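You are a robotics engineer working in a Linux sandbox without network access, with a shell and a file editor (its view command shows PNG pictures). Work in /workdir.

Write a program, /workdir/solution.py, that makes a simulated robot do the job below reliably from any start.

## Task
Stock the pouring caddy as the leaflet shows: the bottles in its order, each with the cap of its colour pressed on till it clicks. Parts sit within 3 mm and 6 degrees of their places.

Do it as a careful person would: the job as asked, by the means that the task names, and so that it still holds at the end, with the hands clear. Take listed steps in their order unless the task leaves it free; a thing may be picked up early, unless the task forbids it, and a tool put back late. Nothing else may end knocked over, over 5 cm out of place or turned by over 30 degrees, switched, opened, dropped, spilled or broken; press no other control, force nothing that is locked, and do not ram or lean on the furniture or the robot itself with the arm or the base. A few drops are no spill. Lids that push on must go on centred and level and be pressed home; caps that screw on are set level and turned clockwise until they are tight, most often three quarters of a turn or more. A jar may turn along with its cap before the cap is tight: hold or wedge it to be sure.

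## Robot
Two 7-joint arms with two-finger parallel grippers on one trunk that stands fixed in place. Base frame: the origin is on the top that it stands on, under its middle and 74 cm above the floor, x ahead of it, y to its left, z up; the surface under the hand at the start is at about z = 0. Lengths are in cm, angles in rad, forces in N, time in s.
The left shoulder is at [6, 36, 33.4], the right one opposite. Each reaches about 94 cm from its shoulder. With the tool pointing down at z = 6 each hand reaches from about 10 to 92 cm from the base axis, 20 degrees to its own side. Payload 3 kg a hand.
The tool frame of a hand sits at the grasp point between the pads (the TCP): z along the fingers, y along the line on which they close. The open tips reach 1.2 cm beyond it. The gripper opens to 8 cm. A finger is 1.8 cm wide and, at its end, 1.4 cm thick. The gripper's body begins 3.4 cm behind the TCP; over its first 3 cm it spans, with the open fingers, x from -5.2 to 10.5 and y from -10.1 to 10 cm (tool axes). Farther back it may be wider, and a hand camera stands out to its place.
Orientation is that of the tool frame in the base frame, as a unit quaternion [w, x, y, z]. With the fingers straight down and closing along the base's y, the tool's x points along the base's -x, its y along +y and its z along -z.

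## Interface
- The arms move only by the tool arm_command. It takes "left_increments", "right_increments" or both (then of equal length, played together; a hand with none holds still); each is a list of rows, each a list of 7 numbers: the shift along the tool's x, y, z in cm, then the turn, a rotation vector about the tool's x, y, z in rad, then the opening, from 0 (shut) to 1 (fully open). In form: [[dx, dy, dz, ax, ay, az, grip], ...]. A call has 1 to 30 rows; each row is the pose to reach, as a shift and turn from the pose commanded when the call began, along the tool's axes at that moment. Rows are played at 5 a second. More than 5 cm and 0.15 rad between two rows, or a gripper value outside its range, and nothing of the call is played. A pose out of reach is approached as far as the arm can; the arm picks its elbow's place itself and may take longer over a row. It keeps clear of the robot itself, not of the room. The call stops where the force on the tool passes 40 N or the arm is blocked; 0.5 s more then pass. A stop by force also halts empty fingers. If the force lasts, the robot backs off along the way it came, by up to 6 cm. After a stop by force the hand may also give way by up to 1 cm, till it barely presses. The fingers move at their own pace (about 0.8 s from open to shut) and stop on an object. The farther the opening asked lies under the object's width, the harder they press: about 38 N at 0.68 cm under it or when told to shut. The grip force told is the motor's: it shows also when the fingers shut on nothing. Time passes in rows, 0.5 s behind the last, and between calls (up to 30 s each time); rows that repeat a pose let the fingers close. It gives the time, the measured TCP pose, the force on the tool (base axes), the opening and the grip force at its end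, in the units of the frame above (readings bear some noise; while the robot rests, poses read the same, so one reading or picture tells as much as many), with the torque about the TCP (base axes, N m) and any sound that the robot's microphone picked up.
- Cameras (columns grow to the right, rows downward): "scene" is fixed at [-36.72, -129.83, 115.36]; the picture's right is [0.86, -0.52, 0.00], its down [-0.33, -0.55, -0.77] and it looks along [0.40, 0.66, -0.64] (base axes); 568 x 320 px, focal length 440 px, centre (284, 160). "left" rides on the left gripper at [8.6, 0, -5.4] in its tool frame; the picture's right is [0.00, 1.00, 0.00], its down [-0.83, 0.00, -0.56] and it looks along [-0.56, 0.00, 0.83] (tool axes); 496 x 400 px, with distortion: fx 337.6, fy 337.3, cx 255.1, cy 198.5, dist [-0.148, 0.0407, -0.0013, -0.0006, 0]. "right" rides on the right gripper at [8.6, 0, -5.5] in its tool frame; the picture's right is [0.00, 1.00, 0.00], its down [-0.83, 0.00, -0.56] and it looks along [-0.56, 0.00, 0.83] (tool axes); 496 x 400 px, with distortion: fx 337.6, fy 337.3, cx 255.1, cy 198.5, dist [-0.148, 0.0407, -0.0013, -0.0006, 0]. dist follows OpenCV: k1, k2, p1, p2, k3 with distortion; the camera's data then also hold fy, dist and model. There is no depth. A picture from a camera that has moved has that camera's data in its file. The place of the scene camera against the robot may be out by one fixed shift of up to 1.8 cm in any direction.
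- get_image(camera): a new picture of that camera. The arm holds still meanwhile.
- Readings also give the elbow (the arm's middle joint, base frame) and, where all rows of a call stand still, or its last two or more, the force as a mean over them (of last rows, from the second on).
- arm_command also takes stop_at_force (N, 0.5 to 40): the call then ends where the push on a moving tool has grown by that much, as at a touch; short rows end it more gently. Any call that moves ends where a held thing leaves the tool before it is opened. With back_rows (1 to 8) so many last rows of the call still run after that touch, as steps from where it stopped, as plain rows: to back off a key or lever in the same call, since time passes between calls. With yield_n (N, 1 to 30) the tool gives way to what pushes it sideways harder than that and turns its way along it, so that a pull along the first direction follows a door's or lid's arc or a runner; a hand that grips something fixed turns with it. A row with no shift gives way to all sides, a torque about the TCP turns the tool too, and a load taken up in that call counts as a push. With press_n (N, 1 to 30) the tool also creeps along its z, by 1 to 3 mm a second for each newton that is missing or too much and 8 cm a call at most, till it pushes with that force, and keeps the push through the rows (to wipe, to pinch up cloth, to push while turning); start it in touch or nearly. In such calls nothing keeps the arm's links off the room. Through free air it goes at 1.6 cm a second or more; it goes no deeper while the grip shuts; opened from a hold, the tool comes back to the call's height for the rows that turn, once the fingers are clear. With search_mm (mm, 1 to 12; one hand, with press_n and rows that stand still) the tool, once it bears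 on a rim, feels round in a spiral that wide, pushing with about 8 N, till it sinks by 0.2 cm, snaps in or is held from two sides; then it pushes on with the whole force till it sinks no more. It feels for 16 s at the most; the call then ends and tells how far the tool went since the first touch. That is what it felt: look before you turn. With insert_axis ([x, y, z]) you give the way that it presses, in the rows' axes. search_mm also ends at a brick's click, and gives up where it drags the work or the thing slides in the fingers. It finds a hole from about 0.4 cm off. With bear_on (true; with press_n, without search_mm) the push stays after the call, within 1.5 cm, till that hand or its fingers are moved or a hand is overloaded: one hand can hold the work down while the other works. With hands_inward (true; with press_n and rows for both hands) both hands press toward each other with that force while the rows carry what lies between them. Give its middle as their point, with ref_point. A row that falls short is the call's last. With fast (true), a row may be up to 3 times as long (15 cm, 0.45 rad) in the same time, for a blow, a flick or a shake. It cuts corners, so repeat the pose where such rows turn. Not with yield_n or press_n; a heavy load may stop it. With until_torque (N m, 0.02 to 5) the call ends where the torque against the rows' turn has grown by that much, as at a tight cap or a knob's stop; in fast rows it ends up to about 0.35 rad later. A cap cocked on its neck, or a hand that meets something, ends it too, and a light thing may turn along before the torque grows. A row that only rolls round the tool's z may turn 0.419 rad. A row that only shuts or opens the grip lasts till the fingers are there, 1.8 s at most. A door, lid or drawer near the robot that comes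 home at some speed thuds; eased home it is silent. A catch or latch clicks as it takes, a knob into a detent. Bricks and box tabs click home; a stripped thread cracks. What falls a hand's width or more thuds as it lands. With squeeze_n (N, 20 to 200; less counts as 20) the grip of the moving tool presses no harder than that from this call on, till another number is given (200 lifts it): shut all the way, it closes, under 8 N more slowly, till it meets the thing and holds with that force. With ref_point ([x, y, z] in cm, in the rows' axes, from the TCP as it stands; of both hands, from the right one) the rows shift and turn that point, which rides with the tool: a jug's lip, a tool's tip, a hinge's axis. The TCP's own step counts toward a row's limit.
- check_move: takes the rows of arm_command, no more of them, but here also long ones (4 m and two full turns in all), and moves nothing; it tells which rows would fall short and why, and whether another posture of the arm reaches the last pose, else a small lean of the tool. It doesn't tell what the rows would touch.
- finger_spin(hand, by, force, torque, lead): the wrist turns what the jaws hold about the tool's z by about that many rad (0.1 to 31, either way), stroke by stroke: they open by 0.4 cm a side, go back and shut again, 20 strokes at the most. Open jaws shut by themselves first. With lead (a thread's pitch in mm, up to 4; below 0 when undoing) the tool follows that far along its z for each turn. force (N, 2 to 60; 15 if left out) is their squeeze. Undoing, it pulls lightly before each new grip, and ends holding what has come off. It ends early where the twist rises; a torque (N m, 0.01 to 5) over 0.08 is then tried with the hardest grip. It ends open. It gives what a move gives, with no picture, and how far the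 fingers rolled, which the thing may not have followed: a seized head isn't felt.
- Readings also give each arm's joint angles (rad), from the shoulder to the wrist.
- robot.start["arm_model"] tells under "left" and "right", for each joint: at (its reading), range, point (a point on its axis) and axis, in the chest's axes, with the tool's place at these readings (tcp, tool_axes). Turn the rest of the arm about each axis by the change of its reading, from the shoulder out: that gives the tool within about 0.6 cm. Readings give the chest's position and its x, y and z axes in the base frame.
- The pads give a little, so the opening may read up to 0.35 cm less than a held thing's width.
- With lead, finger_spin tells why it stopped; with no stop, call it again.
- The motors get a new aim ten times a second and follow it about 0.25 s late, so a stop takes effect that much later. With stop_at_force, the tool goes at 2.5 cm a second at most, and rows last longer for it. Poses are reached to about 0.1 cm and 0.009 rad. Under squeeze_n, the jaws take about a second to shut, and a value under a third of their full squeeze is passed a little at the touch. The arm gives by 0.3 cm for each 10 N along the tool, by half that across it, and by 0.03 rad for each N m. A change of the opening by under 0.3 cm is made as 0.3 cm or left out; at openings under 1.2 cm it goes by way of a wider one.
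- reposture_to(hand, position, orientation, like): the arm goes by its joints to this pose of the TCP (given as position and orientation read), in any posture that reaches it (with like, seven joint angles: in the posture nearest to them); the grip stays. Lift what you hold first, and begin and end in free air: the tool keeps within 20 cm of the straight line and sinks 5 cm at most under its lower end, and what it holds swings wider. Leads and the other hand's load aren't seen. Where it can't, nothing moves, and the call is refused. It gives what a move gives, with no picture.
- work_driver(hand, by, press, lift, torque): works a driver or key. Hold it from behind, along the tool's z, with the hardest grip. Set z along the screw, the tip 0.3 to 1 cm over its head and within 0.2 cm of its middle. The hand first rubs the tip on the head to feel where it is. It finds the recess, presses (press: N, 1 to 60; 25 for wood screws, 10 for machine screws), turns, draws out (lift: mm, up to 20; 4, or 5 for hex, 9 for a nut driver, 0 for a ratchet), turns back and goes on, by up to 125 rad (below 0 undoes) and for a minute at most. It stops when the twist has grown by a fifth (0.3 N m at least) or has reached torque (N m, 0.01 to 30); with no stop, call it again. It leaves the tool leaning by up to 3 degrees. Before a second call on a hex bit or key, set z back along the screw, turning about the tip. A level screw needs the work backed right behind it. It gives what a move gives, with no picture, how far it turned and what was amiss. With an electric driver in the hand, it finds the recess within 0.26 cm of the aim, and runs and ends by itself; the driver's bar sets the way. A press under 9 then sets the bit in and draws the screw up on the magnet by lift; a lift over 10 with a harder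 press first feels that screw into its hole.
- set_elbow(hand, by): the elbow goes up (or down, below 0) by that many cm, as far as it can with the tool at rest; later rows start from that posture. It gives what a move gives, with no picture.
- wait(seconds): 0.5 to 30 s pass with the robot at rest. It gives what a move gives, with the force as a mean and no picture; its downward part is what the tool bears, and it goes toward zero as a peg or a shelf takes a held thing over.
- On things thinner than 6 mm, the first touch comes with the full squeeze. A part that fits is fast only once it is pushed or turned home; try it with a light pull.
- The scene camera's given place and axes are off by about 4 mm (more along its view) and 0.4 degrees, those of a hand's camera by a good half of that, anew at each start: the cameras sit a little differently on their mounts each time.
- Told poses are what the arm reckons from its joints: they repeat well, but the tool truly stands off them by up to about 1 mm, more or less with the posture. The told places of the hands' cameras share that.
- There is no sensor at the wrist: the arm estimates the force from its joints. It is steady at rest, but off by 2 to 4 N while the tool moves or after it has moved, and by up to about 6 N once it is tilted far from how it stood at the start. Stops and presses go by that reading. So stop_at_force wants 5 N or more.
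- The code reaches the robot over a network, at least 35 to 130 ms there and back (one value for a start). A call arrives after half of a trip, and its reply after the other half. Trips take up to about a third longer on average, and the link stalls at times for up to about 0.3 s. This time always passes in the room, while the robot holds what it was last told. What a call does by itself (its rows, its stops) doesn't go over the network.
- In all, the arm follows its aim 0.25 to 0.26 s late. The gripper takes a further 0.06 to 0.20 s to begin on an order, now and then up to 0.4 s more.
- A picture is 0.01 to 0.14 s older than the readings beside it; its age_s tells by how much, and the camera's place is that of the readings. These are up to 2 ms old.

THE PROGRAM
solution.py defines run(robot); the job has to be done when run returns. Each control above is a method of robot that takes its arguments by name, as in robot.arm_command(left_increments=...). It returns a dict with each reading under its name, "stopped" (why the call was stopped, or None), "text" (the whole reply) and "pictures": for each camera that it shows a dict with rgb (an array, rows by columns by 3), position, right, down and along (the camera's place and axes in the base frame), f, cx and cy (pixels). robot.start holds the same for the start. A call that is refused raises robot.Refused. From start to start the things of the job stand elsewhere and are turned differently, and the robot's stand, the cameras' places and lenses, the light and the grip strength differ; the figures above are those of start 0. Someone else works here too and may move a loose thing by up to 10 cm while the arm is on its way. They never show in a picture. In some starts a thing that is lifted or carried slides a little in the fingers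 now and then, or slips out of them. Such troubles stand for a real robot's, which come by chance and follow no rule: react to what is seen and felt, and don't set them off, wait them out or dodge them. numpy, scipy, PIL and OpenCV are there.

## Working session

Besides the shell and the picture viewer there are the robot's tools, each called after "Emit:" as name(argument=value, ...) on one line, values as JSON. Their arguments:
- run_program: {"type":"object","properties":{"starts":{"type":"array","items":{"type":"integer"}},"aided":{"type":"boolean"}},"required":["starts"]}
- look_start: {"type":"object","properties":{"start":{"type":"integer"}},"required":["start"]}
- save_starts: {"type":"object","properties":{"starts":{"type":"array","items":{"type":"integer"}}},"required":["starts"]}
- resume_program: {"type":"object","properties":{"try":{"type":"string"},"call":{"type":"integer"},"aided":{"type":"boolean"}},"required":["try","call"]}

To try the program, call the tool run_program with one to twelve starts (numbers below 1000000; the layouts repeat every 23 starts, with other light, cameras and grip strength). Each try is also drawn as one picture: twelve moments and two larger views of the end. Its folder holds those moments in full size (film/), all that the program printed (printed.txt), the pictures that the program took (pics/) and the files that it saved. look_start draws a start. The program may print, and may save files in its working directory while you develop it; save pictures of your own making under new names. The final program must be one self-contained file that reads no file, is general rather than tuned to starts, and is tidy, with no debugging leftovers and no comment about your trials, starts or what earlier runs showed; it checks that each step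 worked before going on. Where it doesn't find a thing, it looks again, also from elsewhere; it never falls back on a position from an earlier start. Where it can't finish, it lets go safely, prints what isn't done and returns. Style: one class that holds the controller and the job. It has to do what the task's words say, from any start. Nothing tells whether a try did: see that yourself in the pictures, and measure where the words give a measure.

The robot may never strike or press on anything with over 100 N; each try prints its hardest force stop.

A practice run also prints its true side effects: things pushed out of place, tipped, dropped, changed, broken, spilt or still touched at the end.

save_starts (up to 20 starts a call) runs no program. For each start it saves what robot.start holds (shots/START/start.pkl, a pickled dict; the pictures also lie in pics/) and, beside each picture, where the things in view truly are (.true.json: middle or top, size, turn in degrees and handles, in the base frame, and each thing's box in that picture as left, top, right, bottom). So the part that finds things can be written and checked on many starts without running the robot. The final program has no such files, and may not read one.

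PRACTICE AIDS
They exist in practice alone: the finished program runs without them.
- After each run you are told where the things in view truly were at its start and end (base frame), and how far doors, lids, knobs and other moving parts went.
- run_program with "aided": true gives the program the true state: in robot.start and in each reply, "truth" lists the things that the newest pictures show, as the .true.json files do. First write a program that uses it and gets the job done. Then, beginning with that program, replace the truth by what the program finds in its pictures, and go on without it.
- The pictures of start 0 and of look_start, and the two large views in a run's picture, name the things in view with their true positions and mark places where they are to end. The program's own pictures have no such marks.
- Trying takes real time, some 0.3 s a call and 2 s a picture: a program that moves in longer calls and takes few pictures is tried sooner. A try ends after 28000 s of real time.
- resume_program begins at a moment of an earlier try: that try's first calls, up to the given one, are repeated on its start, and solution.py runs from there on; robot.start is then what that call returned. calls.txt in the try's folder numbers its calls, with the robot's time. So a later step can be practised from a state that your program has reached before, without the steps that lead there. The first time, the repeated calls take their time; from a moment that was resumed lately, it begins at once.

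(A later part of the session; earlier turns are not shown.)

```bash
cd /workdir && cat dev/sb.py | head -30; for s in 1 18; do echo "=== $s"; sed -n '1,/DROP/p' runs/016_start$s/log.txt | cut -c1-200 | grep -v "resight\|settle" | head -120; done
```

```text
"sb.py RUNPREFIX : setbacks per start, collapsed"
import sys,glob,re,itertools
for d in sorted(glob.glob(f'/workdir/runs/{sys.argv[1]}_start*'),key=lambda d:int(d.split('start')[1])):
    n=0; ev=[]
    for l in open(d+'/log.txt'):
        m=re.match(r'(== | +)\[(\d+)\]',l)
        if m: n=m.group(2)
        if 'thud' in l: ev.append((n,'THUD'))
        elif l.startswith('survey') and "missing []" not in l: ev.append((n,l.split('caddy')[0].strip()))
        elif 'seated False' in l: ev.append((n,'unseated'))
        elif re.match(r'[a-z]+ [a-z ]+: ',l) and not l.startswith(('survey','not done')):
            t,w=l.strip().split(': ',1); w=w.replace('the '+t,'it').replace('neither hand can take it to its place','NOPLAN').replace('is no longer where it was','GONE').replace('is not in the fingers','EMPTY').replace('stopped in row','row').split('; the commanded')[0]
            ev.append((n,f'{t}: {w[:70]}'))
        elif 'Error' in l: ev.append((n,l.strip()[:60]))
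    print(d.split('_')[-1],' | '.join(f'[{g[0][0]}] {k}'+(f' x{len(g)}' if len(g)>1 else '') for k,g in ((k,list(g)) for k,g in itertools.groupby(ev,key=lambda e:e[1]))))
=== 1
survey: missing [] caddy [30.86 -0.49  2.1 ]
== [37] t=46 real=49 white split cup
  [37] pick white split cup [ 32.31 -25.43   2.5 ] right lean 0 w0.3 cost 1.8 q[ 2.69  0.77 -2.08  2.9   0.88  0.91  0.52] cpu 0.2
  [49] put seat [27.66 11.37  1.1 ] cost 1.5 q[ 0.9   0.05  0.21  2.43 -0.02  0.66 -2.  ]
  [55] aim [0.14 0.44] gap 0.24 dgrip [-0.01 -0.   -0.07] [-0.27  6.39  0.04] dhost [0.11 0.11 0.  ] white split cup err [-0.01  0.07  0.12] tilt 5 brown caddy err [0.07 0.02 0.  ] tilt 0
  [58] aim [0.48 0.48] gap 0.24 dgrip [0. 0. 0.] [-0.01  0.02 -0.08] dhost [0. 0. 0.] white split cup err [0.01 0.01 0.16] tilt 1 brown caddy err [0.07 0.02 0.  ] tilt 0
  [65] edge at [-0.13 -0.27  0.16] [-3.3  5.7  0.3] lag [-0.05 -0.01  0.02] F [ 0.7   0.11 -0.6 ]
  [66] edge at [0.08 0.04 0.29] [-3.5  6.1  0.2] lag [-0.24 -0.1   0.15] F [-3.06 -2.26 -1.2 ]
  [67] edge at [ 0.12 -0.01 -0.79] [ 0.2 -0.2  0.3] lag [-0.03  0.02  0.01] F [ 2.08  0.84 -1.6 ]
  [68] STOP arm_command: stopped in row 4 (right hand): touch
  [68] release at [-0.11  0.02  0.23] F [-2.9  0.1  1.5]
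  [73] seated True [0.7  0.69 0.27] [-0.08  0.06  0.08  0.4  -0.04  0.25] white split cup err [0.11 0.02 0.08] tilt 0
== [73] t=98 real=95 teal divider
  [73] pick teal divider [44.96  7.29  3.8 ] right lean 12 w0.3 cost 4.0 q[ 0.86  0.19  0.01  2.28 -0.25  0.52 -2.31] cpu 0.7
  [82] put seat [27.59 10.16  2.9 ] cost 3.7 q[ 1.21  0.06 -0.    2.42 -0.34  0.62 -1.64]
  [86] aim [0.7  0.73] gap 0.22 dgrip [-0.01 -0.   -0.01] [-0.02  0.08  0.04] dhost [0.04 0.04 0.02] teal divider err [-0.06  0.    0.  ] tilt 0 white split cup err [0.05 0.01 0.02] tilt 0
  [89] aim [0.7  0.72] gap 0.22 dgrip [-0.01 -0.   -0.01] [ 0.06 -0.05  0.02] dhost [0.   0.01 0.02] teal divider err [-0.08 -0.01  0.07] tilt 0 white split cup err [0.05 0.01 0.05] tilt 0
  [95] edge at [-0.27 -0.02 -0.09] [0.4 6.4 0.5] lag [-0.06 -0.02 -0.06] F [ 0.51 -0.99 -1.8 ]
  [96] edge at [ 0.16 -0.03 -0.06] [0.3 6.4 0.5] lag [-0.03 -0.03 -0.03] F [ 0.02 -1.3  -2.1 ]
  [97] edge at [-0.06 -0.03 -0.69] [ 0.2 -0.   0.3] lag [-0.09 -0.03  0.04] F [ 2.12 -1.57  0.  ]
  [98] release at [0.02 0.02 1.37] F [-0.9 -0.3 -2.4]
  [103] seated True [0.59 0.47 0.26] [ 0.   -0.    0.    0.03  0.    0.05] teal divider err [ 0.03  0.01 -0.05] tilt 0
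== [103] t=135 real=135 teal divider
  [103] pick teal divider [46.27  2.58  3.8 ] right lean 18 w0.3 cost 4.0 q[ 0.75  0.11  0.03  2.42 -0.44  0.37 -2.23] cpu 0.7
  [112] put seat [27.66 12.78  2.4 ] cost 4.4 q[ 1.4   0.11 -0.16  2.35 -0.48  0.64 -1.5 ]
  [116] aim [0.69 0.75] gap 0.22 dgrip [ 0.   -0.    0.01] [-0.09 -0.13 -0.01] dhost [-0.    0.03  0.03] teal divider err [ 0.07 -0.02  0.1 ] tilt 2 white split cup err [-0.06  0.01  0.03] tilt 0
  [119] aim [0.65 0.7 ] gap 0.22 dgrip [-0.  0.  0.] [-0.1  -0.27 -0.07] dhost [0.03 0.   0.04] teal divider err [0.15 0.   0.21] tilt 2 white split cup err [-0.04  0.01  0.06] tilt 0
  [122] edge at [-0.22 -0.05 -0.07] [-0.2  6.3  0. ] lag [-0.01 -0.02 -0.  ] F [ 0.12 -1.5   0.3 ]
  [123] edge at [ 0.18 -0.08 -0.07] [-0.1  6.4  0. ] lag [-0.01 -0.05  0.01] F [-1.29 -0.52 -0.5 ]
  [124] edge at [-0.03 -0.08 -0.73] [-0.3 -0.1  0.1] lag [-0.06 -0.06  0.04] F [ 1.63 -1.67 -0.5 ]
  [125] release at [0.05 0.06 0.86] F [-0.5  1.6 -2.2]
  [130] seated True [0.59 0.47 0.29] [ 0.    0.02  0.   -0.18  0.01  0.36] teal divider err [ 0.19  0.05 -0.04] tilt 0
== [130] t=169 real=172 black canvas
  [130] pick black canvas [ 41.64 -24.62   0.9 ] right lean 0 w5 cost 0.8 q[ 0.5  -0.15 -0.17  2.79 -0.05  0.5  -1.18] cpu 0.3
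  [139] put seat [ 27.33 -10.32   3.2 ] cost 1.5 q[ 0.88 -0.25  0.02  2.9   0.01  0.49 -0.66]
  [142] aim [0.56 0.56] gap 4.97 dgrip [-0.02 -0.   -0.02] [ 0.05 -0.31 -0.22] dhost [ 0.01 -0.1   0.  ] black canvas err [-0.01  0.12 -0.06] tilt 0 brown caddy err [-0.02 -0.07  0.  ] tilt 0
  [145] aim [0.62 0.62] gap 4.97 dgrip [-0.  0.  0.] [ 0.02 -0.18  0.  ] dhost [0. 0. 0.] black canvas err [0.05 0.07 0.01] tilt 0 brown caddy err [-0.02 -0.07  0.  ] tilt 0
  [152] edge at [0.34 0.25 0.16] [-7.9  8.1 -0.1] lag [0.07 0.   0.04] F [ 0.47  2.41 -0.3 ]
  [153] edge at [ 0.1  -0.07  0.2 ] [-7.9  7.8 -0.1] lag [0.23 0.08 0.08] F [ 5.63  5.97 -1.4 ]
  [154] edge at [ 0.04  0.   -0.74] [-0.2  0.1 -0.1] lag [0.05 0.03 0.04] F [ 1.32 -1.48  1.1 ]
  [155] release at [ 0.01  0.02 -0.06] F [-0.4  0.5  2.3]
  [160] seated True [0.4  0.46 0.46] [ 0.06  0.01 -0.07 -0.18 -0.25  0.07] black canvas err [0.07 0.01 0.03] tilt 0
== [160] t=204 real=207 pink strainer
  [160] pick pink strainer [ 19.87 -43.09   2.65] right lean 50 w4.8 cost 4.3 q[-0.1  -0.27 -0.42  2.82 -0.06  1.44  0.1 ] cpu 0.6
  [171] put seat [27.44 -3.63  1.1 ] cost 4.0 q[ 0.8   0.29  0.21  2.1  -0.06  1.63  0.02]
  [175] aim [0.52 0.61] gap 4.70 dgrip [ 0.02 -0.01 -0.01] [ 0.03 -0.09  0.04] dhost [0. 0. 0.] pink strainer err [0.07 0.01 0.01] tilt 0 brown caddy err [-0.02  0.03  0.  ] tilt 0
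  [178] aim [0.54 0.64] gap 4.70 dgrip [ 0.02  0.   -0.01] [-0.01 -0.19 -0.01] dhost [0. 0. 0.] pink strainer err [0.08 0.07 0.1 ] tilt 0 brown caddy err [-0.02  0.03  0.  ] tilt 0
  [184] STOP arm_command: stopped in row 7 (right hand): touch
  [184] release at [-0.02  0.02  0.02] F [-2.3 -0.6 -1.3]
  [189] seated True [0.7  0.79 0.78] [-0.01  0.02  0.04 -0.12  0.02  0.  ] pink strainer err [ 0.06  0.08 -0.01] tilt 0
== [189] t=240 real=241 sky measuring cup
  [189] pick sky measuring cup [ 31.49 -34.07   2.4 ] left lean 0 w3.8 cost 1.8 q[ 1.12  0.79  0.15  1.29 -0.12  1.08 -1.08] cpu 0.5
sky measuring cup: no free way for the left arm
== [192] t=248 real=249 sky measuring cup
  [192] pick sky measuring cup [ 31.49 -34.07   2.4 ] left lean 0 w3.8 cost 1.3 q[ 1.13  0.78  0.12  1.29 -0.1   1.08  0.75] cpu 0.5
sky measuring cup: the sky measuring cup is no longer where it was
== [203] t=271 real=263 sky measuring cup
  [206] pick sky measuring cup [ 34.4  -42.09   2.4 ] left lean 45 w3.8 cost 6.4 q[ 1.07  0.81  0.16  1.62 -0.1  -0.06 -0.07] cpu 3.2
  [216] put stopover [30.   39.14  1.9 ] cost 12.0 q[ 0.07 -0.31  0.24  2.96 -0.7   1.09 -0.87]
  [221] aim [0.61 0.63] gap 3.75 dgrip [-0.03  0.01 -0.04] [ 0.19  1.   -0.2 ] dhost None sky measuring cup err [-0.02 -0.06  0.04] tilt 90 
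  [224] aim [0.63 0.63] gap 3.75 dgrip [-0.01 -0.   -0.01] [ 0.   -0.07  0.03] dhost None sky measuring cup err [-0.04 -0.05 -0.02] tilt 89 
  [226] STOP arm_command: stopped in row 2 (left hand): touch
  [226] release at [ 2.49 35.98  0.92] F [0.9 1.7 2.3]
== [229] t=312 real=300 sky measuring cup
  [229] pick sky measuring cup [30.   41.54  1.9 ] left lean 55 w3.8 cost 3.5 q[-0.75 -0.02 -0.05  2.74  0.64  1.28  0.3 ] cpu 0.1
  [240] put seat [27.52  3.17  1.6 ] cost 5.9 q[-1.07  0.91  1.57  2.82 -0.73  0.45 -0.91]
  [246] aim [0.51 0.51] gap 3.75 dgrip [-0.    0.   -0.01] [-0.07  0.8   0.05] dhost [0.02 0.17 0.  ] sky measuring cup err [0.02 0.01 0.06] tilt 180 brown caddy err [-0.   0.2  0. ] tilt 0
  [249] aim [0.42 0.42] gap 3.75 dgrip [0.01 0.   0.  ] [-0.03  0.33  0.02] dhost [0.05 0.03 0.  ] sky measuring cup err [0.01 0.07 0.01] tilt 180 brown caddy err [0.05 0.23 0.  ] tilt 0
  [254] edge at [-0.13  0.25  0.07] [8.9 5.3 0.1] lag [-0.04  0.03  0.03] F [ 2.07 -0.18  3.1 ]
  [255] edge at [-0.02 -0.07  0.04] [9.  5.5 0.1] lag [-0.13  0.06  0.  ] F [-0.23 -0.6   2.7 ]
  [256] edge at [-0.03  0.01 -0.76] [0.  0.2 0.2] lag [-0.05 -0.01  0.01] F [ 0.57 -1.17  1.7 ]
  [257] release at [-0.04 -0.06  0.43] F [ 1.3 -0.5  1.6]
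  [262] seated True [0.76 0.75 0.06] [ 0.02  0.01 -0.01 -0.2   0.04  0.  ] sky measuring cup err [ 0.09  0.22 -0.01] tilt 180
== [262] t=357 real=343 birch stirrer
  [262] pick birch stirrer [47.66 -2.15  6.25] left lean 0 w0.3 cost 1.1 q[-0.18  0.26  0.96  2.11 -0.27  0.9  -1.96] cpu 0.1
  [272] put seat [ 29.21 -15.86   1.1 ] cost 1.0 q[ 1.34  0.16 -0.19  2.1   0.04  0.88 -0.46]
  [277] aim [0.77 0.8 ] gap 0.30 dgrip [-0.  0. -0.] [ 0.16 -0.8   0.02] dhost [0. 0. 0.] birch stirrer err [-0.03 -0.01 -0.03] tilt 0 brown caddy err [0.05 0.12 0.  ] tilt 0
  [280] aim [0.75 0.78] gap 0.30 dgrip [-0.  0.  0.] [-0.   -0.29 -0.01] dhost [0. 0. 0.] birch stirrer err [ 0.06 -0.03 -0.02] tilt 1 brown caddy err [0.05 0.12 0.  ] tilt 0
  [284] edge at [0.19 0.   0.07] [  0.2 -15.9   0.2] lag [0.01 0.01 0.15] F [-1.7  -0.02  5.5 ]
  [285] edge at [0.01 0.03 0.11] [  0.4 -16.7   0.1] lag [0.22 0.04 0.19] F [1.6  0.01 3.7 ]
  [286] STOP arm_command: stopped in row 17 (left hand): touch
  [286] edge at [-0.05  0.11 -0.11] [ 0.4 -0.2  0.3] lag [-0.01  0.12  0.66] F [-1.7  -0.22  1.2 ]
birch stirrer: the birch stirrer does not go in
== [287] t=392 real=385 birch stirrer
  [287] put seat [ 29.21 -15.86   1.1 ] cost 0.4 q[ 1.03  0.17  0.13  2.09 -0.04  0.9  -0.4 ]
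  [290] aim [0.78 0.81] gap 0.30 dgrip [-0. -0.  0.] [ 0.01 -0.26 -0.01] dhost [0. 0. 0.] birch stirrer err [ 0.   -0.07 -0.03] tilt 1 brown caddy err [0.05 0.12 0.  ] tilt 0
  [293] aim [0.77 0.79] gap 0.30 dgrip [-0. -0.  0.] [-0.03 -0.01 -0.  ] dhost [0. 0. 0.] birch stirrer err [ 0.06 -0.13 -0.07] tilt 1 brown caddy err [0.05 0.12 0.  ] tilt 0
  [300] edge at [ 0.22 -0.    0.1 ] [  0.1 -16.    0. ] lag [-0.   -0.    0.11] F [-1.31  1.19  3.8 ]
  [301] edge at [-0.03  0.02  0.1 ] [  0.2 -16.4   0. ] lag [0.15 0.02 0.11] F [1.48 2.31 3.8 ]
  [302] STOP arm_command: stopped in row 17 (left hand): touch
  [302] edge at [-0.19  0.02 -0.11] [ 0.2 -0.4  0.2] lag [-0.21  0.02  0.6 ] F [-0.83  2.89  4.3 ]
birch stirrer: the birch stirrer does not go in
== [303] t=412 real=411 birch stirrer
  [303] put seat [ 29.21 -15.86   1.1 ] cost 0.4 q[ 1.03  0.17  0.12  2.09 -0.04  0.91 -0.4 ]
  [306] aim [0.81 0.81] gap 0.30 dgrip [-0.  0.  0.] [ 0.03 -0.07  0.02] dhost [0. 0. 0.] birch stirrer err [-0.04 -0.06 -0.06] tilt 1 brown caddy err [0.05 0.12 0.  ] tilt 0
  [309] aim [0.75 0.78] gap 0.30 dgrip [-0. -0.  0.] [-0.03 -0.01 -0.02] dhost [0. 0. 0.] birch stirrer err [ 0.03 -0.12 -0.  ] tilt 2 brown caddy err [0.05 0.12 0.  ] tilt 0
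  [315] STOP arm_command: stopped in row 4 (left hand): touch
  [316] STOP arm_command: stopped in row 2 (left hand): it sank and bears again, or is held from two sides
  [316] TEXT the left tool went since the first touch: [-0.23, 0.07, -2.02]
  [317] release at [-0.05 -0.15 -0.02] F [0.1 1.4 3.4]
  [322] seated True [0.59 0.54 0.48] [ 0.01 -0.03 -0.    0.2  -0.11 -0.16] birch stirrer err [-0.03  0.14 -0.05] tilt 0
== [322] t=438 real=446 birch stirrer
  [322] pick birch stirrer [48.74 -7.14  6.25] left lean 0 w0.3 cost 0.9 q[ 0.8   0.27 -0.01  1.95  0.    0.92  1.04] cpu 0.0
  [331] put seat [ 25.61 -15.83   1.1 ] cost 1.4 q[ 1.2   0.12  0.01  2.15 -0.    0.86 -0.37]
  [335] aim [0.77 0.81] gap 0.30 dgrip [-0.  0.  0.] [ 0.14 -0.    0.03] dhost [0. 0. 0.] birch stirrer err [-0.02  0.21 -0.13] tilt 1 brown caddy err [0.05 0.12 0.  ] tilt 0
  [338] aim [0.71 0.77] gap 0.30 dgrip [-0.  0.  0.] [ 0.05 -0.08  0.08] dhost [0. 0. 0.] birch stirrer err [ 0.04  0.18 -0.14] tilt 1 brown caddy err [0.05 0.12 0.  ] tilt 0
  [345] edge at [-0.21 -0.01 -0.04] [-0.1 15.7 -0.1] lag [0.02 0.01 0.03] F [-0.7   0.49 -0.1 ]
  [346] edge at [ 0.19 -0.02 -0.04] [-0.3 15.7 -0.1] lag [0.02 0.   0.03] F [-1.1   0.19  0.4 ]
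  [347] edge at [ 0.01 -0.08 -0.71] [-0.4 -0.1 -0.2] lag [ 0.02 -0.06  0.06] F [-0.71  0.69  1.1 ]
  [348] release at [-0.09 -0.01 -0.11] F [1.7 0.1 2. ]
  [353] seated True [0.59 0.54 0.51] [ 0.   -0.11 -0.   -0.04 -0.04  0.74] birch stirrer err [ 0.01  0.07 -0.05] tilt 0
Not done: the green bottle is not in its place.
Not done: the red bottle is not in its place.
Not done: the yellow bottle is not in its place.
Not done: the purple bottle is not in its place.
Not done: the orange bottle is not in its place.
Not done: the blue bottle is not in its place.
Not done: the green cap is not in its place.
Not done: the red cap is not in its place.
Not done: the yellow cap is not in its place.
=== 18
survey: missing [] caddy [30.42  5.45  2.1 ]
== [39] t=54 real=52 white split cup
  [39] pick white split cup [ 42.94 -34.53   2.5 ] right lean 0 w0.3 cost 1.2 q[ 0.12 -0.24  0.02  2.77  0.01  0.61  0.32] cpu 0.1
  [49] put seat [26.96 17.23  1.1 ] cost 1.0 q[ 1.04  0.36  0.19  1.99 -0.09  0.8   1.27]
  [52] aim [0.5  0.51] gap 0.24 dgrip [ 0.01 -0.01 -0.01] [ 0.18 -0.43  0.37] dhost [-0.05  0.02  0.  ] white split cup err [ 0.01 -0.02  0.07] tilt 0 brown caddy err [-0.13 -0.04  0.  ] tilt 0
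  [55] aim [0.52 0.52] gap 0.24 dgrip [ 0. -0. -0.] [0.02 0.08 0.03] dhost [0. 0. 0.] white split cup err [ 0.04 -0.03  0.04] tilt 1 brown caddy err [-0.13 -0.04  0.  ] tilt 0
  [58] edge at [-0.25 -0.22  0.27] [-3.5  5.7 -0.1] lag [ 0.03 -0.01  0.07] F [-0.5  0.9  0.9]
  [59] edge at [0.09 0.06 0.23] [-3.7  5.8 -0.3] lag [-0.04 -0.13  0.03] F [-1.9 -2.8 -0.3]
  [60] edge at [-0.01 -0.   -0.68] [ 0.4 -0.  -0.3] lag [ 0.04 -0.03  0.08] F [0.9 0.3 0. ]
  [61] release at [-0.    0.06  0.04] F [-1.4 -1.3  3.6]
  [66] seated True [0.48 0.49 0.13] [-0.03  0.01  0.03 -0.4  -0.08 -0.2 ] white split cup err [-0.05 -0.01  0.03] tilt 0
== [66] t=95 real=88 teal divider
  [66] pick teal divider [43.82 17.53  3.8 ] right lean 18 w0.3 cost 3.7 q[0.62 0.68 0.33 1.45 0.02 1.26 0.78] cpu 0.7
  [75] put seat [26.95 15.97  2.43] cost 3.8 q[0.88 0.32 0.21 2.01 0.25 0.98 0.94]
  [78] aim [0.77 0.8 ] gap 0.22 dgrip [-0.    0.   -0.01] [ 0.02 -0.26 -0.14] dhost [ 0.01  0.01 -0.01] teal divider err [-0.03 -0.03  0.01] tilt 0 white split cup err [-0.04 -0.02  0.01] tilt 0
  [81] aim [0.75 0.78] gap 0.22 dgrip [-0.    0.   -0.01] [-0.22  0.14 -0.12] dhost [-0.    0.07  0.03] teal divider err [-0.    0.05  0.01] tilt 0 white split cup err [-0.04  0.04  0.04] tilt 0
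  [84] edge at [-0.23 -0.04 -0.04] [-0.1  6.7 -0.1] lag [ 0.04 -0.06  0.03] F [-0.6  0.5 -0.3]
  [85] edge at [ 0.16 -0.06 -0.05] [-0.1  6.7 -0.1] lag [ 0.03 -0.08  0.02] F [-1.1  0.7 -0.9]
  [86] edge at [-0.03  0.02 -0.8 ] [ 0.2  0.3 -0.1] lag [-0.    0.   -0.03] F [-0.   1.7  0.2]
  [87] release at [-0.02  0.03  0.9 ] F [-0.5  0.9  1.4]
  [92] seated True [0.57 0.52 0.34] [ 0.    0.01  0.    0.1   0.01 -0.08] teal divider err [ 0.06  0.05 -0.06] tilt 0
== [92] t=129 real=125 teal divider
  [92] pick teal divider [44.46 12.68  3.8 ] right lean 18 w0.3 cost 3.8 q[0.71 0.55 0.13 1.63 0.14 1.21 0.65] cpu 0.7
  [101] put seat [26.96 18.64  2.44] cost 4.1 q[0.96 0.38 0.15 1.92 0.27 1.01 0.95]
  [104] aim [0.76 0.77] gap 0.22 dgrip [-0.01 -0.   -0.01] [ 0.03 -0.13 -0.11] dhost [ 0.02 -0.04 -0.02] teal divider err [ 0.05 -0.01  0.02] tilt 0 white split cup err [-0.02  0.01  0.01] tilt 0
  [107] aim [0.77 0.79] gap 0.22 dgrip [-0.01  0.   -0.01] [-0.24 -0.04 -0.06] dhost [ 0.   -0.    0.02] teal divider err [ 0.02 -0.02  0.08] tilt 0 white split cup err [-0.01  0.01  0.04] tilt 0
  [111] edge at [-0.22 -0.   -0.02] [ 0.   6.8 -0. ] lag [ 0.   -0.01  0.03] F [-0.51  0.7   0.5 ]
  [112] edge at [ 0.17 -0.04 -0.02] [ 0.   6.8 -0. ] lag [-0.01 -0.05  0.03] F [-2.01  0.78 -0.4 ]
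  [113] edge at [-0.02 -0.02 -0.68] [0.2 0.1 0.3] lag [-0.04 -0.03  0.07] F [0.39 0.7  0.2 ]
  [114] release at [ 0.04 -0.07  0.9 ] F [-0.2  1.   1.7]
  [119] seated True [0.62 0.51 0.36] [-0.   -0.01 -0.    0.28 -0.01  0.31] teal divider err [-0.11 -0.02 -0.06] tilt 0
== [119] t=164 real=160 black canvas
  [119] pick black canvas [ 50.33 -22.09   0.9 ] right lean 0 w5 cost 0.6 q[ 0.26  0.09  0.03  2.48 -0.    0.57  0.6 ] cpu 0.3
  [128] put seat [27.01 -4.54  3.2 ] cost 1.3 q[ 0.83 -0.13  0.14  2.77  0.04  0.5   0.93]
  [131] aim [0.66 0.67] gap 4.96 dgrip [-0.02  0.   -0.02] [-0.14 -0.14  0.25] dhost [ 0.12 -0.02  0.  ] black canvas err [ 0.08 -0.01  0.  ] tilt 0 brown caddy err [ 0.02 -0.06  0.  ] tilt 0
  [134] aim [0.59 0.59] gap 4.96 dgrip [-0.01 -0.    0.  ] [-0.01 -0.04 -0.03] dhost [0. 0. 0.] black canvas err [ 0.04 -0.05 -0.03] tilt 0 brown caddy err [ 0.02 -0.06  0.  ] tilt 0
  [140] edge at [ 0.35 -0.28  0.14] [ 7.9  7.8 -0.1] lag [ 0.11 -0.01 -0.03] F [-0.6  1.   0.8]
  [141] edge at [0.03 0.04 0.11] [ 7.8  7.6 -0.1] lag [ 0.19 -0.09 -0.05] F [ 3.2 -3.5 -0.1]
  [142] edge at [ 0.02  0.06 -0.77] [ 0.3  0.  -0.1] lag [ 0.06  0.05 -0.03] F [0.5 0.8 0.3]
  [143] release at [ 0.03 -0.04 -0.06] F [0.5 1.5 0.9]
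  [148] seated True [0.41 0.4  0.43] [ 0.06 -0.04 -0.05 -0.48  0.13  0.15] black canvas err [-0.01 -0.03  0.05] tilt 0
== [148] t=200 real=195 pink strainer
  [148] pick pink strainer [ 44.69 -11.03   2.65] right lean 0 w4.8 cost 0.5 q[ 0.65 -0.03 -0.08  2.52 -0.    0.65  1.36] cpu 0.2
  [157] put seat [27.12  2.24  1.1 ] cost 0.8 q[ 1.3  -0.1  -0.24  2.59 -0.04  0.64  1.88]
  [160] aim [0.4 0.5] gap 4.74 dgrip [ 0.01  0.   -0.06] [-0.44 -0.11  0.  ] dhost [-0.08  0.01  0.  ] pink strainer err [ 0.07 -0.04  0.04] tilt 1 brown caddy err [ 0.04 -0.05  0.  ] tilt 0
  [163] aim [0.45 0.51] gap 4.74 dgrip [ 0.02 -0.   -0.02] [-0.02 -0.03  0.  ] dhost [0. 0. 0.] pink strainer err [-0.02 -0.05  0.04] tilt 1 brown caddy err [ 0.04 -0.05  0.  ] tilt 0
  [166] STOP arm_command: stopped in row 7 (right hand): touch
  [166] release at [0.   0.05 0.04] F [0.  0.8 0.3]
  [171] seated True [0.62 0.64 0.39] [-0.01 -0.01  0.01  0.26 -0.24 -0.  ] pink strainer err [ 0.02 -0.03 -0.04] tilt 0
== [171] t=231 real=227 sky measuring cup
  [171] pick sky measuring cup [ 11.57 -17.95   2.4 ] left lean 0 w3.8 cost 5.7 q[ 1.08  0.25  0.19  2.16 -0.07  0.74 -0.51] cpu 2.1
  [186] put seat [27.05  9.05  1.1 ] cost 1.1 q[ 0.93 -0.35 -0.03  2.89 -0.02  0.61 -1.18]
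  [189] aim [0.68 0.67] gap 3.76 dgrip [ 0.    0.   -0.01] [-0.09  0.17  0.  ] dhost [-0.03  0.07  0.  ] sky measuring cup err [-0.04 -0.14 -0.02] tilt 0 brown caddy err [0.01 0.02 0.  ] tilt 0
  [192] aim [0.79 0.79] gap 3.76 dgrip [ 0.   -0.   -0.01] [-0.03  0.13  0.  ] dhost [-0.01 -0.03  0.  ] sky measuring cup err [-0.1  -0.12  0.03] tilt 0 brown caddy err [ 0.   -0.01  0.  ] tilt 0
  [196] edge at [ 0.24 -0.03  0.03] [  0.1 -10.5  -0.3] lag [ 0.03  0.02 -0.03] F [ 0.01 -1.61 -0.4 ]
  [197] edge at [-0.13 -0.    0.14] [  0.1 -10.7  -0.3] lag [0.07 0.05 0.08] F [ 3.4  -2.89  2.5 ]
  [198] edge at [ 0.05 -0.06 -0.68] [-0.  -0.4 -0.3] lag [ 0.06 -0.01  0.06] F [-0.78 -0.45 -1.5 ]
  [199] STOP arm_command: stopped in row 4 (left hand): touch
  [199] release at [-0.1  -0.03  0.03] F [-0.9  1.1 -0.7]
  [204] seated True [0.75 0.77 0.37] [ 0.02 -0.07  0.03  0.24  0.22  0.  ] sky measuring cup err [-0.08 -0.05  0.03] tilt 0
== [204] t=286 real=275 birch stirrer
  [204] pick birch stirrer [45.07  7.79  6.25] left lean 0 w0.3 cost 1.0 q[ 0.4  -0.08  0.23  2.41  0.02  0.81 -2.41] cpu 0.0
  [213] put seat [ 28.88 -10.     1.1 ] cost 0.9 q[-0.26  0.07  1.38  2.3  -0.1   0.83 -3.53]
  [218] aim [0.74 0.79] gap 0.31 dgrip [ 0. -0.  0.] [ 0.01  0.37 -0.02] dhost [ 0.01 -0.13  0.  ] birch stirrer err [-0.06  0.03 -0.09] tilt 0 brown caddy err [ 0.04 -0.12  0.  ] tilt 0
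  [221] aim [0.73 0.76] gap 0.31 dgrip [-0.  0. -0.] [ 0.05 -1.07  0.01] dhost [-0.    0.09  0.  ] birch stirrer err [ 0.02  0.11 -0.06] tilt 1 brown caddy err [ 0.04 -0.03  0.  ] tilt 0
  [228] edge at [-0.2  -0.08 -0.  ] [-0.4 15.6 -0.1] lag [ 0.03 -0.12  0.08] F [1.2 0.8 1.2]
  [229] edge at [ 0.18 -0.09 -0.  ] [-0.4 15.7 -0.1] lag [ 0.01 -0.13  0.08] F [-1.8  1.4 -1.3]
  [230] edge at [ 0.13 -0.03 -0.7 ] [-0.3 -0.3  0. ] lag [ 0.14 -0.07  0.08] F [2.8  1.49 0.  ]
  [231] release at [ 0.01 -0.04 -0.04] F [-0.2  1.4  2.6]
  [236] seated False [0.38 0.66 0.58] [-0.01  0.07  0.87 -1.41  0.53 -0.03] birch stirrer err [-0.02 -0.08  0.82] tilt 2
== [236] t=328 real=321 birch stirrer
  [236] pick birch stirrer [ 29.08 -10.08   7.72] left lean 2 w0.3 cost 0.9 q[ 0.09  0.06  1.01  2.27 -0.04  0.86 -3.58] cpu 0.0
  [245] put seat [ 28.86 -10.01   1.1 ] cost 0.7 q[ 0.26  0.02  0.85  2.3  -0.02  0.83 -3.58]
  [248] aim [0.76 0.76] gap 0.22 dgrip [ 0. -0.  0.] [-0.05  1.   -0.03] dhost [ 0.03 -0.04  0.  ] birch stirrer err [-0.03 -0.08  0.84] tilt 1 brown caddy err [ 0.05 -0.05  0.  ] tilt 0
  [251] aim [0.81 0.8 ] gap 0.22 dgrip [ 0. -0.  0.] [0.04 0.46 0.  ] dhost [-0.06 -0.02  0.  ] birch stirrer err [-0.02 -0.12  0.85] tilt 0 brown caddy err [-0.01 -0.06  0.  ] tilt 0
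  [252] SHORT [ 0.12 -0.07 -0.45 -0.    0.    0.01] [ 0.23  0.33  0.86  2.31 -0.43  0.67 -3.3 ]
birch stirrer: the left arm falls short
  [253] SHORT [-0.08  0.15  0.42 -0.   -0.01  0.  ] [ 0.07  0.06  1.04  2.29 -0.08  0.85 -3.54]
== [253] t=349 real=344 birch stirrer
  [253] put seat [ 28.84 -10.07   1.1 ] cost 1.0 q[ 0.71  0.03  0.41  2.28 -0.03  0.86 -3.58]
  [257] aim [0.74 0.74] gap 0.22 dgrip [ 0. -0.  0.] [0.05 0.16 0.03] dhost [0.05 0.   0.  ] birch stirrer err [ 0.01 -0.19  0.91] tilt 1 brown caddy err [ 0.04 -0.06  0.  ] tilt 0
  [260] aim [0.8 0.8] gap 0.22 dgrip [-0. -0. -0.] [-0.02 -0.05  0.02] dhost [-0.02  0.02  0.  ] birch stirrer err [-0.04 -0.16  0.86] tilt 1 brown caddy err [ 0.02 -0.04  0.  ] tilt 0
  [264] edge at [ 0.22 -0.02  0.05] [ -0.2 -16.2   0.3] lag [-0.02 -0.02  0.08] F [2.2 0.3 3.1]
  [265] edge at [ 0.13 -0.02  0.02] [ -0.1 -16.7   0.1] lag [ 0.29 -0.02  0.05] F [4.3  0.39 4.  ]
  [266] edge at [-0.14  0.   -0.72] [-0.   0.1  0.2] lag [-0.17  0.    0.02] F [0.  0.8 0.2]
  [267] STOP arm_command: stopped in row 4 (left hand): touch
  [268] STOP arm_command: stopped in row 3 (left hand): touch
birch stirrer: the birch stirrer does not go in
== [269] t=372 real=376 birch stirrer
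  [269] put seat [ 28.84 -10.04   1.1 ] cost 0.8 q[ 0.7   0.03  0.41  2.28 -0.03  0.86 -3.58]
  [272] aim [0.73 0.73] gap 0.22 dgrip [ 0. -0.  0.] [-0.08  0.83  0.02] dhost [0.08 0.02 0.  ] birch stirrer err [-0.03 -0.13  0.87] tilt 0 brown caddy err [ 0.1  -0.02  0.  ] tilt 0
  [275] aim [0.75 0.75] gap 0.22 dgrip [0. 0. 0.] [0.01 0.14 0.06] dhost [-0.05  0.01  0.  ] birch stirrer err [-0.04 -0.1   0.81] tilt 0 brown caddy err [ 0.05 -0.01  0.  ] tilt 0
  [279] edge at [ 0.1   0.03 -0.01] [ -0.  -15.8   0.3] lag [-0.14  0.05  0.07] F [0.8 0.3 1.3]
  [280] edge at [ 0.08  0.03 -0.03] [  0.1 -16.7   0.2] lag [0.24 0.05 0.06] F [4.8  0.09 3.3 ]
  [281] edge at [-0.19  0.02 -0.73] [0.  0.4 0.5] lag [-0.2   0.04  0.06] F [-2.5  0.6 -1.3]
  [282] STOP arm_command: stopped in row 3 (left hand): touch
  [283] STOP arm_command: stopped in row 3 (left hand): touch
birch stirrer: the birch stirrer does not go in
== [284] t=393 real=403 birch stirrer
  [284] put seat [ 28.86 -10.01   1.1 ] cost 0.8 q[ 0.74  0.03  0.38  2.27 -0.04  0.88 -3.57]
  [287] aim [0.74 0.73] gap 0.22 dgrip [ 0. -0.  0.] [ 0.    0.36 -0.02] dhost [0.   0.01 0.  ] birch stirrer err [ 0.03 -0.07  0.74] tilt 0 brown caddy err [0.05 0.01 0.  ] tilt 0
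  [290] aim [0.78 0.78] gap 0.22 dgrip [ 0.  0. -0.] [ 0.03 -0.01  0.07] dhost [-0.05 -0.05  0.  ] birch stirrer err [-0.09 -0.12  0.75] tilt 1 brown caddy err [-0.   -0.04  0.  ] tilt 0
  [296] STOP arm_command: stopped in row 7 (left hand): touch
  [296] release at [0.01 0.06 0.78] F [-1.7 -0.5 -0.3]
  [301] seated True [0.75 0.64 0.6 ] [-0.01 -0.   -0.   -0.22  0.11 -0.19] birch stirrer err [-0.05 -0.05 -0.05] tilt 0
== [301] t=412 real=427 birch stirrer
  [301] pick birch stirrer [45.81  2.85  6.25] left lean 0 w0.3 cost 0.8 q[ 0.69  0.03 -0.    2.28  0.    0.83 -2.33] cpu 0.2
  [310] put seat [ 25.28 -10.03   1.1 ] cost 1.6 q[-0.4   0.59  1.64  2.3  -0.72  1.02 -3.02]
  [315] aim [0.82 0.8 ] gap 0.31 dgrip [-0. -0. -0.] [ 0.03 -0.37 -0.1 ] dhost [ 0.02 -0.06  0.  ] birch stirrer err [0.02 0.19 0.03] tilt 1 brown caddy err [ 0.05 -0.07  0.  ] tilt 0
  [318] aim [0.86 0.87] gap 0.31 dgrip [ 0.  0. -0.] [ 0.02 -0.1   0.02] dhost [-0.06  0.03  0.  ] birch stirrer err [-0.05  0.19  0.03] tilt 1 brown caddy err [-0.01 -0.04  0.  ] tilt 0
  [322] edge at [-0.23 -0.01 -0.08] [ 0.1 15.9 -0.1] lag [-0.   -0.01 -0.  ] F [-1.4  1.7 -1.4]
  [323] edge at [ 0.18 -0.01 -0.1 ] [ 0.1 15.9 -0.1] lag [ 0.01 -0.   -0.02] F [-0.1  1.3 -0.7]
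  [324] edge at [ 0.14 -0.08 -0.82] [ 0.  -0.2 -0.2] lag [ 0.14 -0.07 -0.04] F [ 2.2   0.99 -0.1 ]
  [325] release at [ 0.08 -0.03  0.01] F [-0.2  0.3  1.2]
  [330] seated True [0.8  0.8  0.66] [-0.02  0.08 -0.01 -0.06  0.41  0.01] birch stirrer err [ 0.01 -0.07 -0.06] tilt 0
Not done: the green bottle is not in its place.
Not done: the red bottle is not in its place.
Not done: the yellow bottle is not in its place.
Not done: the purple bottle is not in its place.
Not done: the orange bottle is not in its place.
```

```bash
cd /workdir && grep -h -B3 "left the tool" runs/*/log.txt runs/*/printed.txt 2>/dev/null | cut -c1-170 | head -70; grep -l "left the tool" runs/*/log.txt runs/*/printed.txt
```

```text
  [291] resight green cap 0.56 d [ 0.   -0.02 -0.07  1.88  0.    0.  ]
  [294] resight green cap 0.46 d [ 0.    0.02  0.03  1.93 -0.    0.  ]
  [295] settle x0 miss [0.01 0.02 0.03] rot [-0.18 -0.02  0.11] 
  [297] STOP arm_command: stopped in row 10 (right hand): the held thing left the tool
--
  [98] resight yellow bottle 0.16 d [0.01 0.15 0.   0.   0.   0.  ]
  [99] settle x0 miss [0.02 0.01 0.02] rot [0.   0.   0.11] yellow bottle err [-0.    0.06  0.  ] tilt 0
  [101] put seat [35.16 -4.08  1.1 ] cost 1.2 q[ 0.86 -0.17 -0.03  2.59 -0.01  0.73 -1.19]
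  [103] STOP reposture_to: stopped (right hand): the held thing left the tool
  [103] HEARD thud
yellow bottle: stopped (right hand): the held thing left the tool; the commanded pose is now the measured one
--
  [134] resight orange bottle 0.20 d [-0.01 -0.09  0.    0.    0.    0.  ]
  [137] resight orange bottle 0.20 d [-0.05  0.03  0.    0.    0.    0.  ]
  [138] settle x0 miss [ 0.03  0.03 -0.04] rot [-0.06 -0.1   0.  ] orange bottle err [-0.02 -0.03  0.  ] tilt 0
  [140] STOP arm_command: stopped in row 9 (right hand): the held thing left the tool
--
  [881] aim [0.4 0.4] gap 1.77 dgrip [-0.  0. -0.] [-0.18  1.09 -0.19] dhost [0. 0. 0.] wood stirrer err [-0.07  0.01 -0.32] tilt 0 brown caddy err [ 0.01 -0.24  0.  ] ti
  [884] settle x2 miss [-0.02  0.01 -0.02] rot [-0.17  0.09 -0.17] 
  [885] STOP arm_command: stopped in row 4 (left hand): touch
  [886] STOP arm_command: stopped in row 2 (left hand): the held thing left the tool
--
  [1199] resight sky measuring cup 0.46 d [-0.14  0.17  0.    0.    0.    0.  ]
  [1202] resight sky measuring cup 0.38 d [-0.05  0.03  0.    0.    0.    0.  ]
  [1203] settle x0 miss [-0.01  0.06 -0.04] rot [ 0.14 -0.21  0.18] sky measuring cup err [-0.08  0.01  0.  ] tilt 0
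  [1205] STOP arm_command: stopped in row 10 (left hand): the held thing left the tool
--
  [350] resight yellow cap 0.58 d [ 0.   -0.12  0.05  1.05  0.    0.  ]
  [353] resight yellow cap 0.59 d [ 0.   -0.02  0.03 -1.45 -0.   -0.  ]
  [354] settle x0 miss [-0.01 -0.02  0.02] rot [0.34 0.23 0.24] 
  [356] STOP arm_command: stopped in row 13 (right hand): the held thing left the tool
--
move left [39.9  11.    8.25] err [-0.04  0.02  0.  ] 0.0026 None q [0.529, 0.182, 0.096, 2.653, -0.065, 0.311, 1.206] F [0.3, -1.0, 0.2]
grip left 0 2.2 38.2
None
move left [39.9 11.  18. ] err [-0.05  0.16  0.03] 0.0093 stopped in row 3 (left hand): the held thing left the tool; the commanded pose is now the measured one q [0.517,
--
== [728] t=1520 real=2186 wood stirrer
  [728] pick wood stirrer [ 46.07 -16.36   6.25] left lean 0 w0.3 cost 1.0 q[ 0.78  0.42  0.16  1.72 -0.08  1.   -2.21] cpu 0.0
  [735] settle x0 miss [ 0.04 -0.02  0.01] rot [-0.22  0.35  0.05] wood stirrer err [ 0.07 -0.26 -0.05] tilt 2
  [737] STOP arm_command: stopped in row 4 (left hand): the held thing left the tool; the commanded pose is now the measured one
--
== [742] t=1542 real=2204 wood stirrer
  [742] pick wood stirrer [ 45.91 -21.36   6.25] left lean 0 w0.3 cost 0.5 q[ 0.92  0.54  0.05  1.53 -0.03  1.07 -2.19] cpu 0.0
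  [750] settle x1 miss [ 0.   -0.03  0.06] rot [ 0.12  0.11 -0.18] wood stirrer err [ 0.01 -0.26 -0.05] tilt 2
  [752] STOP arm_command: stopped in row 8 (left hand): the held thing left the tool; the commanded pose is now the measured one
--
== [787] t=1488 real=1904 wood stirrer
  [787] pick wood stirrer [27.3  -3.51  8.94] right lean 0 w0.3 cost 0.7 q[ 0.57 -0.39  0.43  2.69  0.23  0.82 -0.74] cpu 0.1
  [795] settle x1 miss [0.   0.04 0.  ] rot [-0.08 -0.09 -0.25] wood stirrer err [ 0.01 -0.04  2.04] tilt 0
  [797] STOP arm_command: stopped in row 2 (right hand): the held thing left the tool; the commanded pose is now the measured one
runs/014_start0/log.txt
runs/014_start11/log.txt
runs/014_start2/log.txt
runs/014_start3/log.txt
runs/014_start8/log.txt
runs/006_start0/printed.txt
runs/012_start0/printed.txt
runs/012_start10/printed.txt
```

```bash
cd /workdir && sed -n '1,/DROP/p' runs/016_start4/log.txt | cut -c1-190 | grep -v "settle\|Not done" | awk 'NR<=46 || /canvas/ || /SHORT/' | head -90
```

```text
survey: missing ['pink strainer'] caddy [30.43 26.15  2.1 ]
== [38] t=52 real=52 white split cup
  [38] pick white split cup [38.   -9.66  2.5 ] left lean 0 w0.3 cost 0.7 q[ 0.95  0.29  0.06  2.09 -0.02  0.76  0.74] cpu 0.1
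  [41] resight white split cup 0.73 d [ 0.03  0.01  0.    0.    0.   -0.01]
  [44] resight white split cup 0.04 d [ 0.66  0.63  0.    0.    0.   -0.61]
white split cup: the white split cup is no longer where it was
== [46] t=65 real=61 white split cup
  [49] pick white split cup [ 28.79 -13.04   2.5 ] left lean 50 w0.3 cost 3.6 q[ 0.9   0.68 -0.03  1.55  0.42  1.7   0.41] cpu 0.1
  [52] resight white split cup 0.63 d [ 0.   -0.   -0.23  0.48  0.    0.  ]
  [55] resight white split cup 0.62 d [ 0.   -0.02 -0.07 -0.32  0.   -0.  ]
white split cup: the white split cup is not in the fingers
== [60] t=83 real=76 white split cup
  [63] pick white split cup [ 27.12 -12.61   2.5 ] left lean 50 w0.3 cost 4.9 q[ 1.17  0.24  0.28  2.34 -1.45  0.87 -0.76] cpu 0.2
  [68] resight white split cup 0.64 d [ 0.    0.03 -0.2  -0.07  0.   -0.  ]
  [71] resight white split cup 0.57 d [ 0.    0.02 -0.08  0.13  0.    0.  ]
white split cup: the white split cup is not in the fingers
== [76] t=104 real=90 white split cup
  [79] pick white split cup [ 28.82 -12.78   2.5 ] left lean 50 w0.3 cost 4.1 q[ 1.03  0.58 -0.24  1.74  0.63  1.61  0.44] cpu 0.0
  [83] resight white split cup 0.61 d [ 0.    0.08 -0.15  0.43  0.    0.  ]
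  [86] resight white split cup 0.65 d [ 0.    0.03 -0.08 -0.15 -0.   -0.  ]
white split cup: the white split cup is not in the fingers
== [91] t=124 real=104 white split cup
  [94] pick white split cup [ 27.2  -12.85   2.5 ] left lean 50 w0.3 cost 3.4 q[0.73 0.49 0.12 1.89 0.57 1.43 0.57] cpu 0.1
  [97] resight white split cup 0.61 d [ 0.    0.09 -0.17  0.49 -0.    0.  ]
  [100] resight white split cup 0.54 d [ 0.   -0.02 -0.09 -0.24  0.   -0.  ]
white split cup: the white split cup is not in the fingers
== [105] t=141 real=119 white split cup
  [108] pick white split cup [ 25.47 -13.11   2.5 ] left lean 0 w0.3 cost 0.9 q[ 1.13  0.06  0.04  2.41 -0.    0.67  1.29] cpu 0.1
  [112] resight white split cup 0.48 d [ 0.02 -0.02  0.    0.    0.    0.26]
  [115] resight white split cup 0.18 d [ 0.01 -0.01  0.    0.    0.    0.49]
  [118] put seat [27.99 38.18  1.1 ] cost 3.4 q[ 1.74  0.3  -1.88  2.81 -2.52 -0.51 -0.79]
  [121] REFUSED reposture_to it found no way there; nothing moved
white split cup: the arm strays from its way
== [123] t=165 real=139 white split cup
  [123] put seat [27.99 38.18  1.1 ] cost 2.4 q[ 1.74  0.3  -1.88  2.81 -2.52 -0.51 -0.79]
  [128] aim [0.21 0.35] gap 0.23 dgrip [ 0.02 -0.    0.29] [-0.03  0.5   0.13] dhost [ 0.08 -0.01  0.  ] white split cup err [-0.04 -0.03  0.  ] tilt 1 brown caddy err [0.01 0.04 0.  ] tilt 
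  [131] aim [0.46 0.46] gap 0.23 dgrip [ 0.   -0.    0.01] [ 0.05 -0.09 -0.01] dhost [-0.04 -0.    0.  ] white split cup err [-0.03  0.04  0.05] tilt 1 brown caddy err [-0.02  0.04  0.  ] ti
  [135] edge at [ 0.19 -0.3   0.18] [-3.4 -5.9 -0.1] lag [-0.02 -0.04  0.02] F [1.2 0.1 1.7]
  [136] edge at [-0.02  0.11  0.2 ] [-3.6 -6.3  0.1] lag [ 0.18 -0.04  0.04] F [ 3.93 -2.7   1.9 ]
  [137] edge at [-0.07 -0.03 -0.73] [-0.1 -0.2 -0.4] lag [-0.04 -0.01  0.06] F [ 0.81 -0.04  1.2 ]
  [138] STOP arm_command: stopped in row 4 (left hand): touch
  [138] release at [0.06 0.03 0.04] F [0.2 1.1 2.3]
  [143] seated True [0.72 0.71 0.25] [ 0.06  0.04  0.    0.24  0.2  -0.31] white split cup err [-0.01 -0.    0.  ] tilt 0
== [143] t=187 real=161 teal divider
  [143] pick teal divider [46.86 36.96  3.8 ] left lean 18 w0.3 cost 4.6 q[-0.2   0.03  0.18  2.38 -0.01  1.05 -0.  ] cpu 0.5
  [148] resight teal divider 0.65 d [-0.04 -0.01 -0.    0.21 -0.21 -0.01]
== [199] t=262 real=235 black canvas
  [199] pick black canvas [46.92 13.78  0.9 ] left lean 0 w5 cost 1.0 q[ 0.79  0.06 -0.26  2.53  0.03  0.55  1.05] cpu 0.3
  [202] resight black canvas 0.54 d [-0.04  0.05  0.    0.    0.    0.28]
  [205] resight black canvas 0.66 d [ 0.06 -0.01  0.    0.    0.    0.01]
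  [219] aim [0.61 0.69] gap 4.98 dgrip [-0.03 -0.   -0.04] [-0.06  0.01  0.25] dhost [0.02 0.02 0.  ] black canvas err [-0.02  0.04  0.03] tilt 0 brown caddy err [0.05 0.06 0.  ] tilt 0
  [222] aim [0.63 0.67] gap 4.98 dgrip [-0.01 -0.    0.01] [0.05 0.3  0.04] dhost [-0.06 -0.02  0.  ] black canvas err [-0.07  0.05 -0.01] tilt 0 brown caddy err [-0.01  0.04  0.  ] tilt 0
  [223] SHORT [-0.02 -0.07 -0.8  -0.    0.    0.  ] [-0.83  0.04  1.47  3.03 -0.32  0.12 -2.27]
black canvas: the left arm falls short
== [224] t=294 real=268 black canvas
black canvas: the left arm has not reached its posture
== [228] t=296 real=269 black canvas
black canvas: the left arm has not reached its posture
== [232] t=298 real=270 black canvas
black canvas: the left arm has not reached its posture
== [236] t=299 real=272 black canvas
black canvas: the left arm has not reached its posture
== [240] t=301 real=273 black canvas
black canvas: the left arm has not reached its posture
== [244] t=302 real=275 black canvas
black canvas: the left arm has not reached its posture
== [248] t=304 real=276 black canvas
black canvas: the left arm has not reached its posture
== [252] t=306 real=278 black canvas
black canvas: the left arm has not reached its posture
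== [256] t=308 real=279 black canvas
black canvas: the left arm has not reached its posture
```

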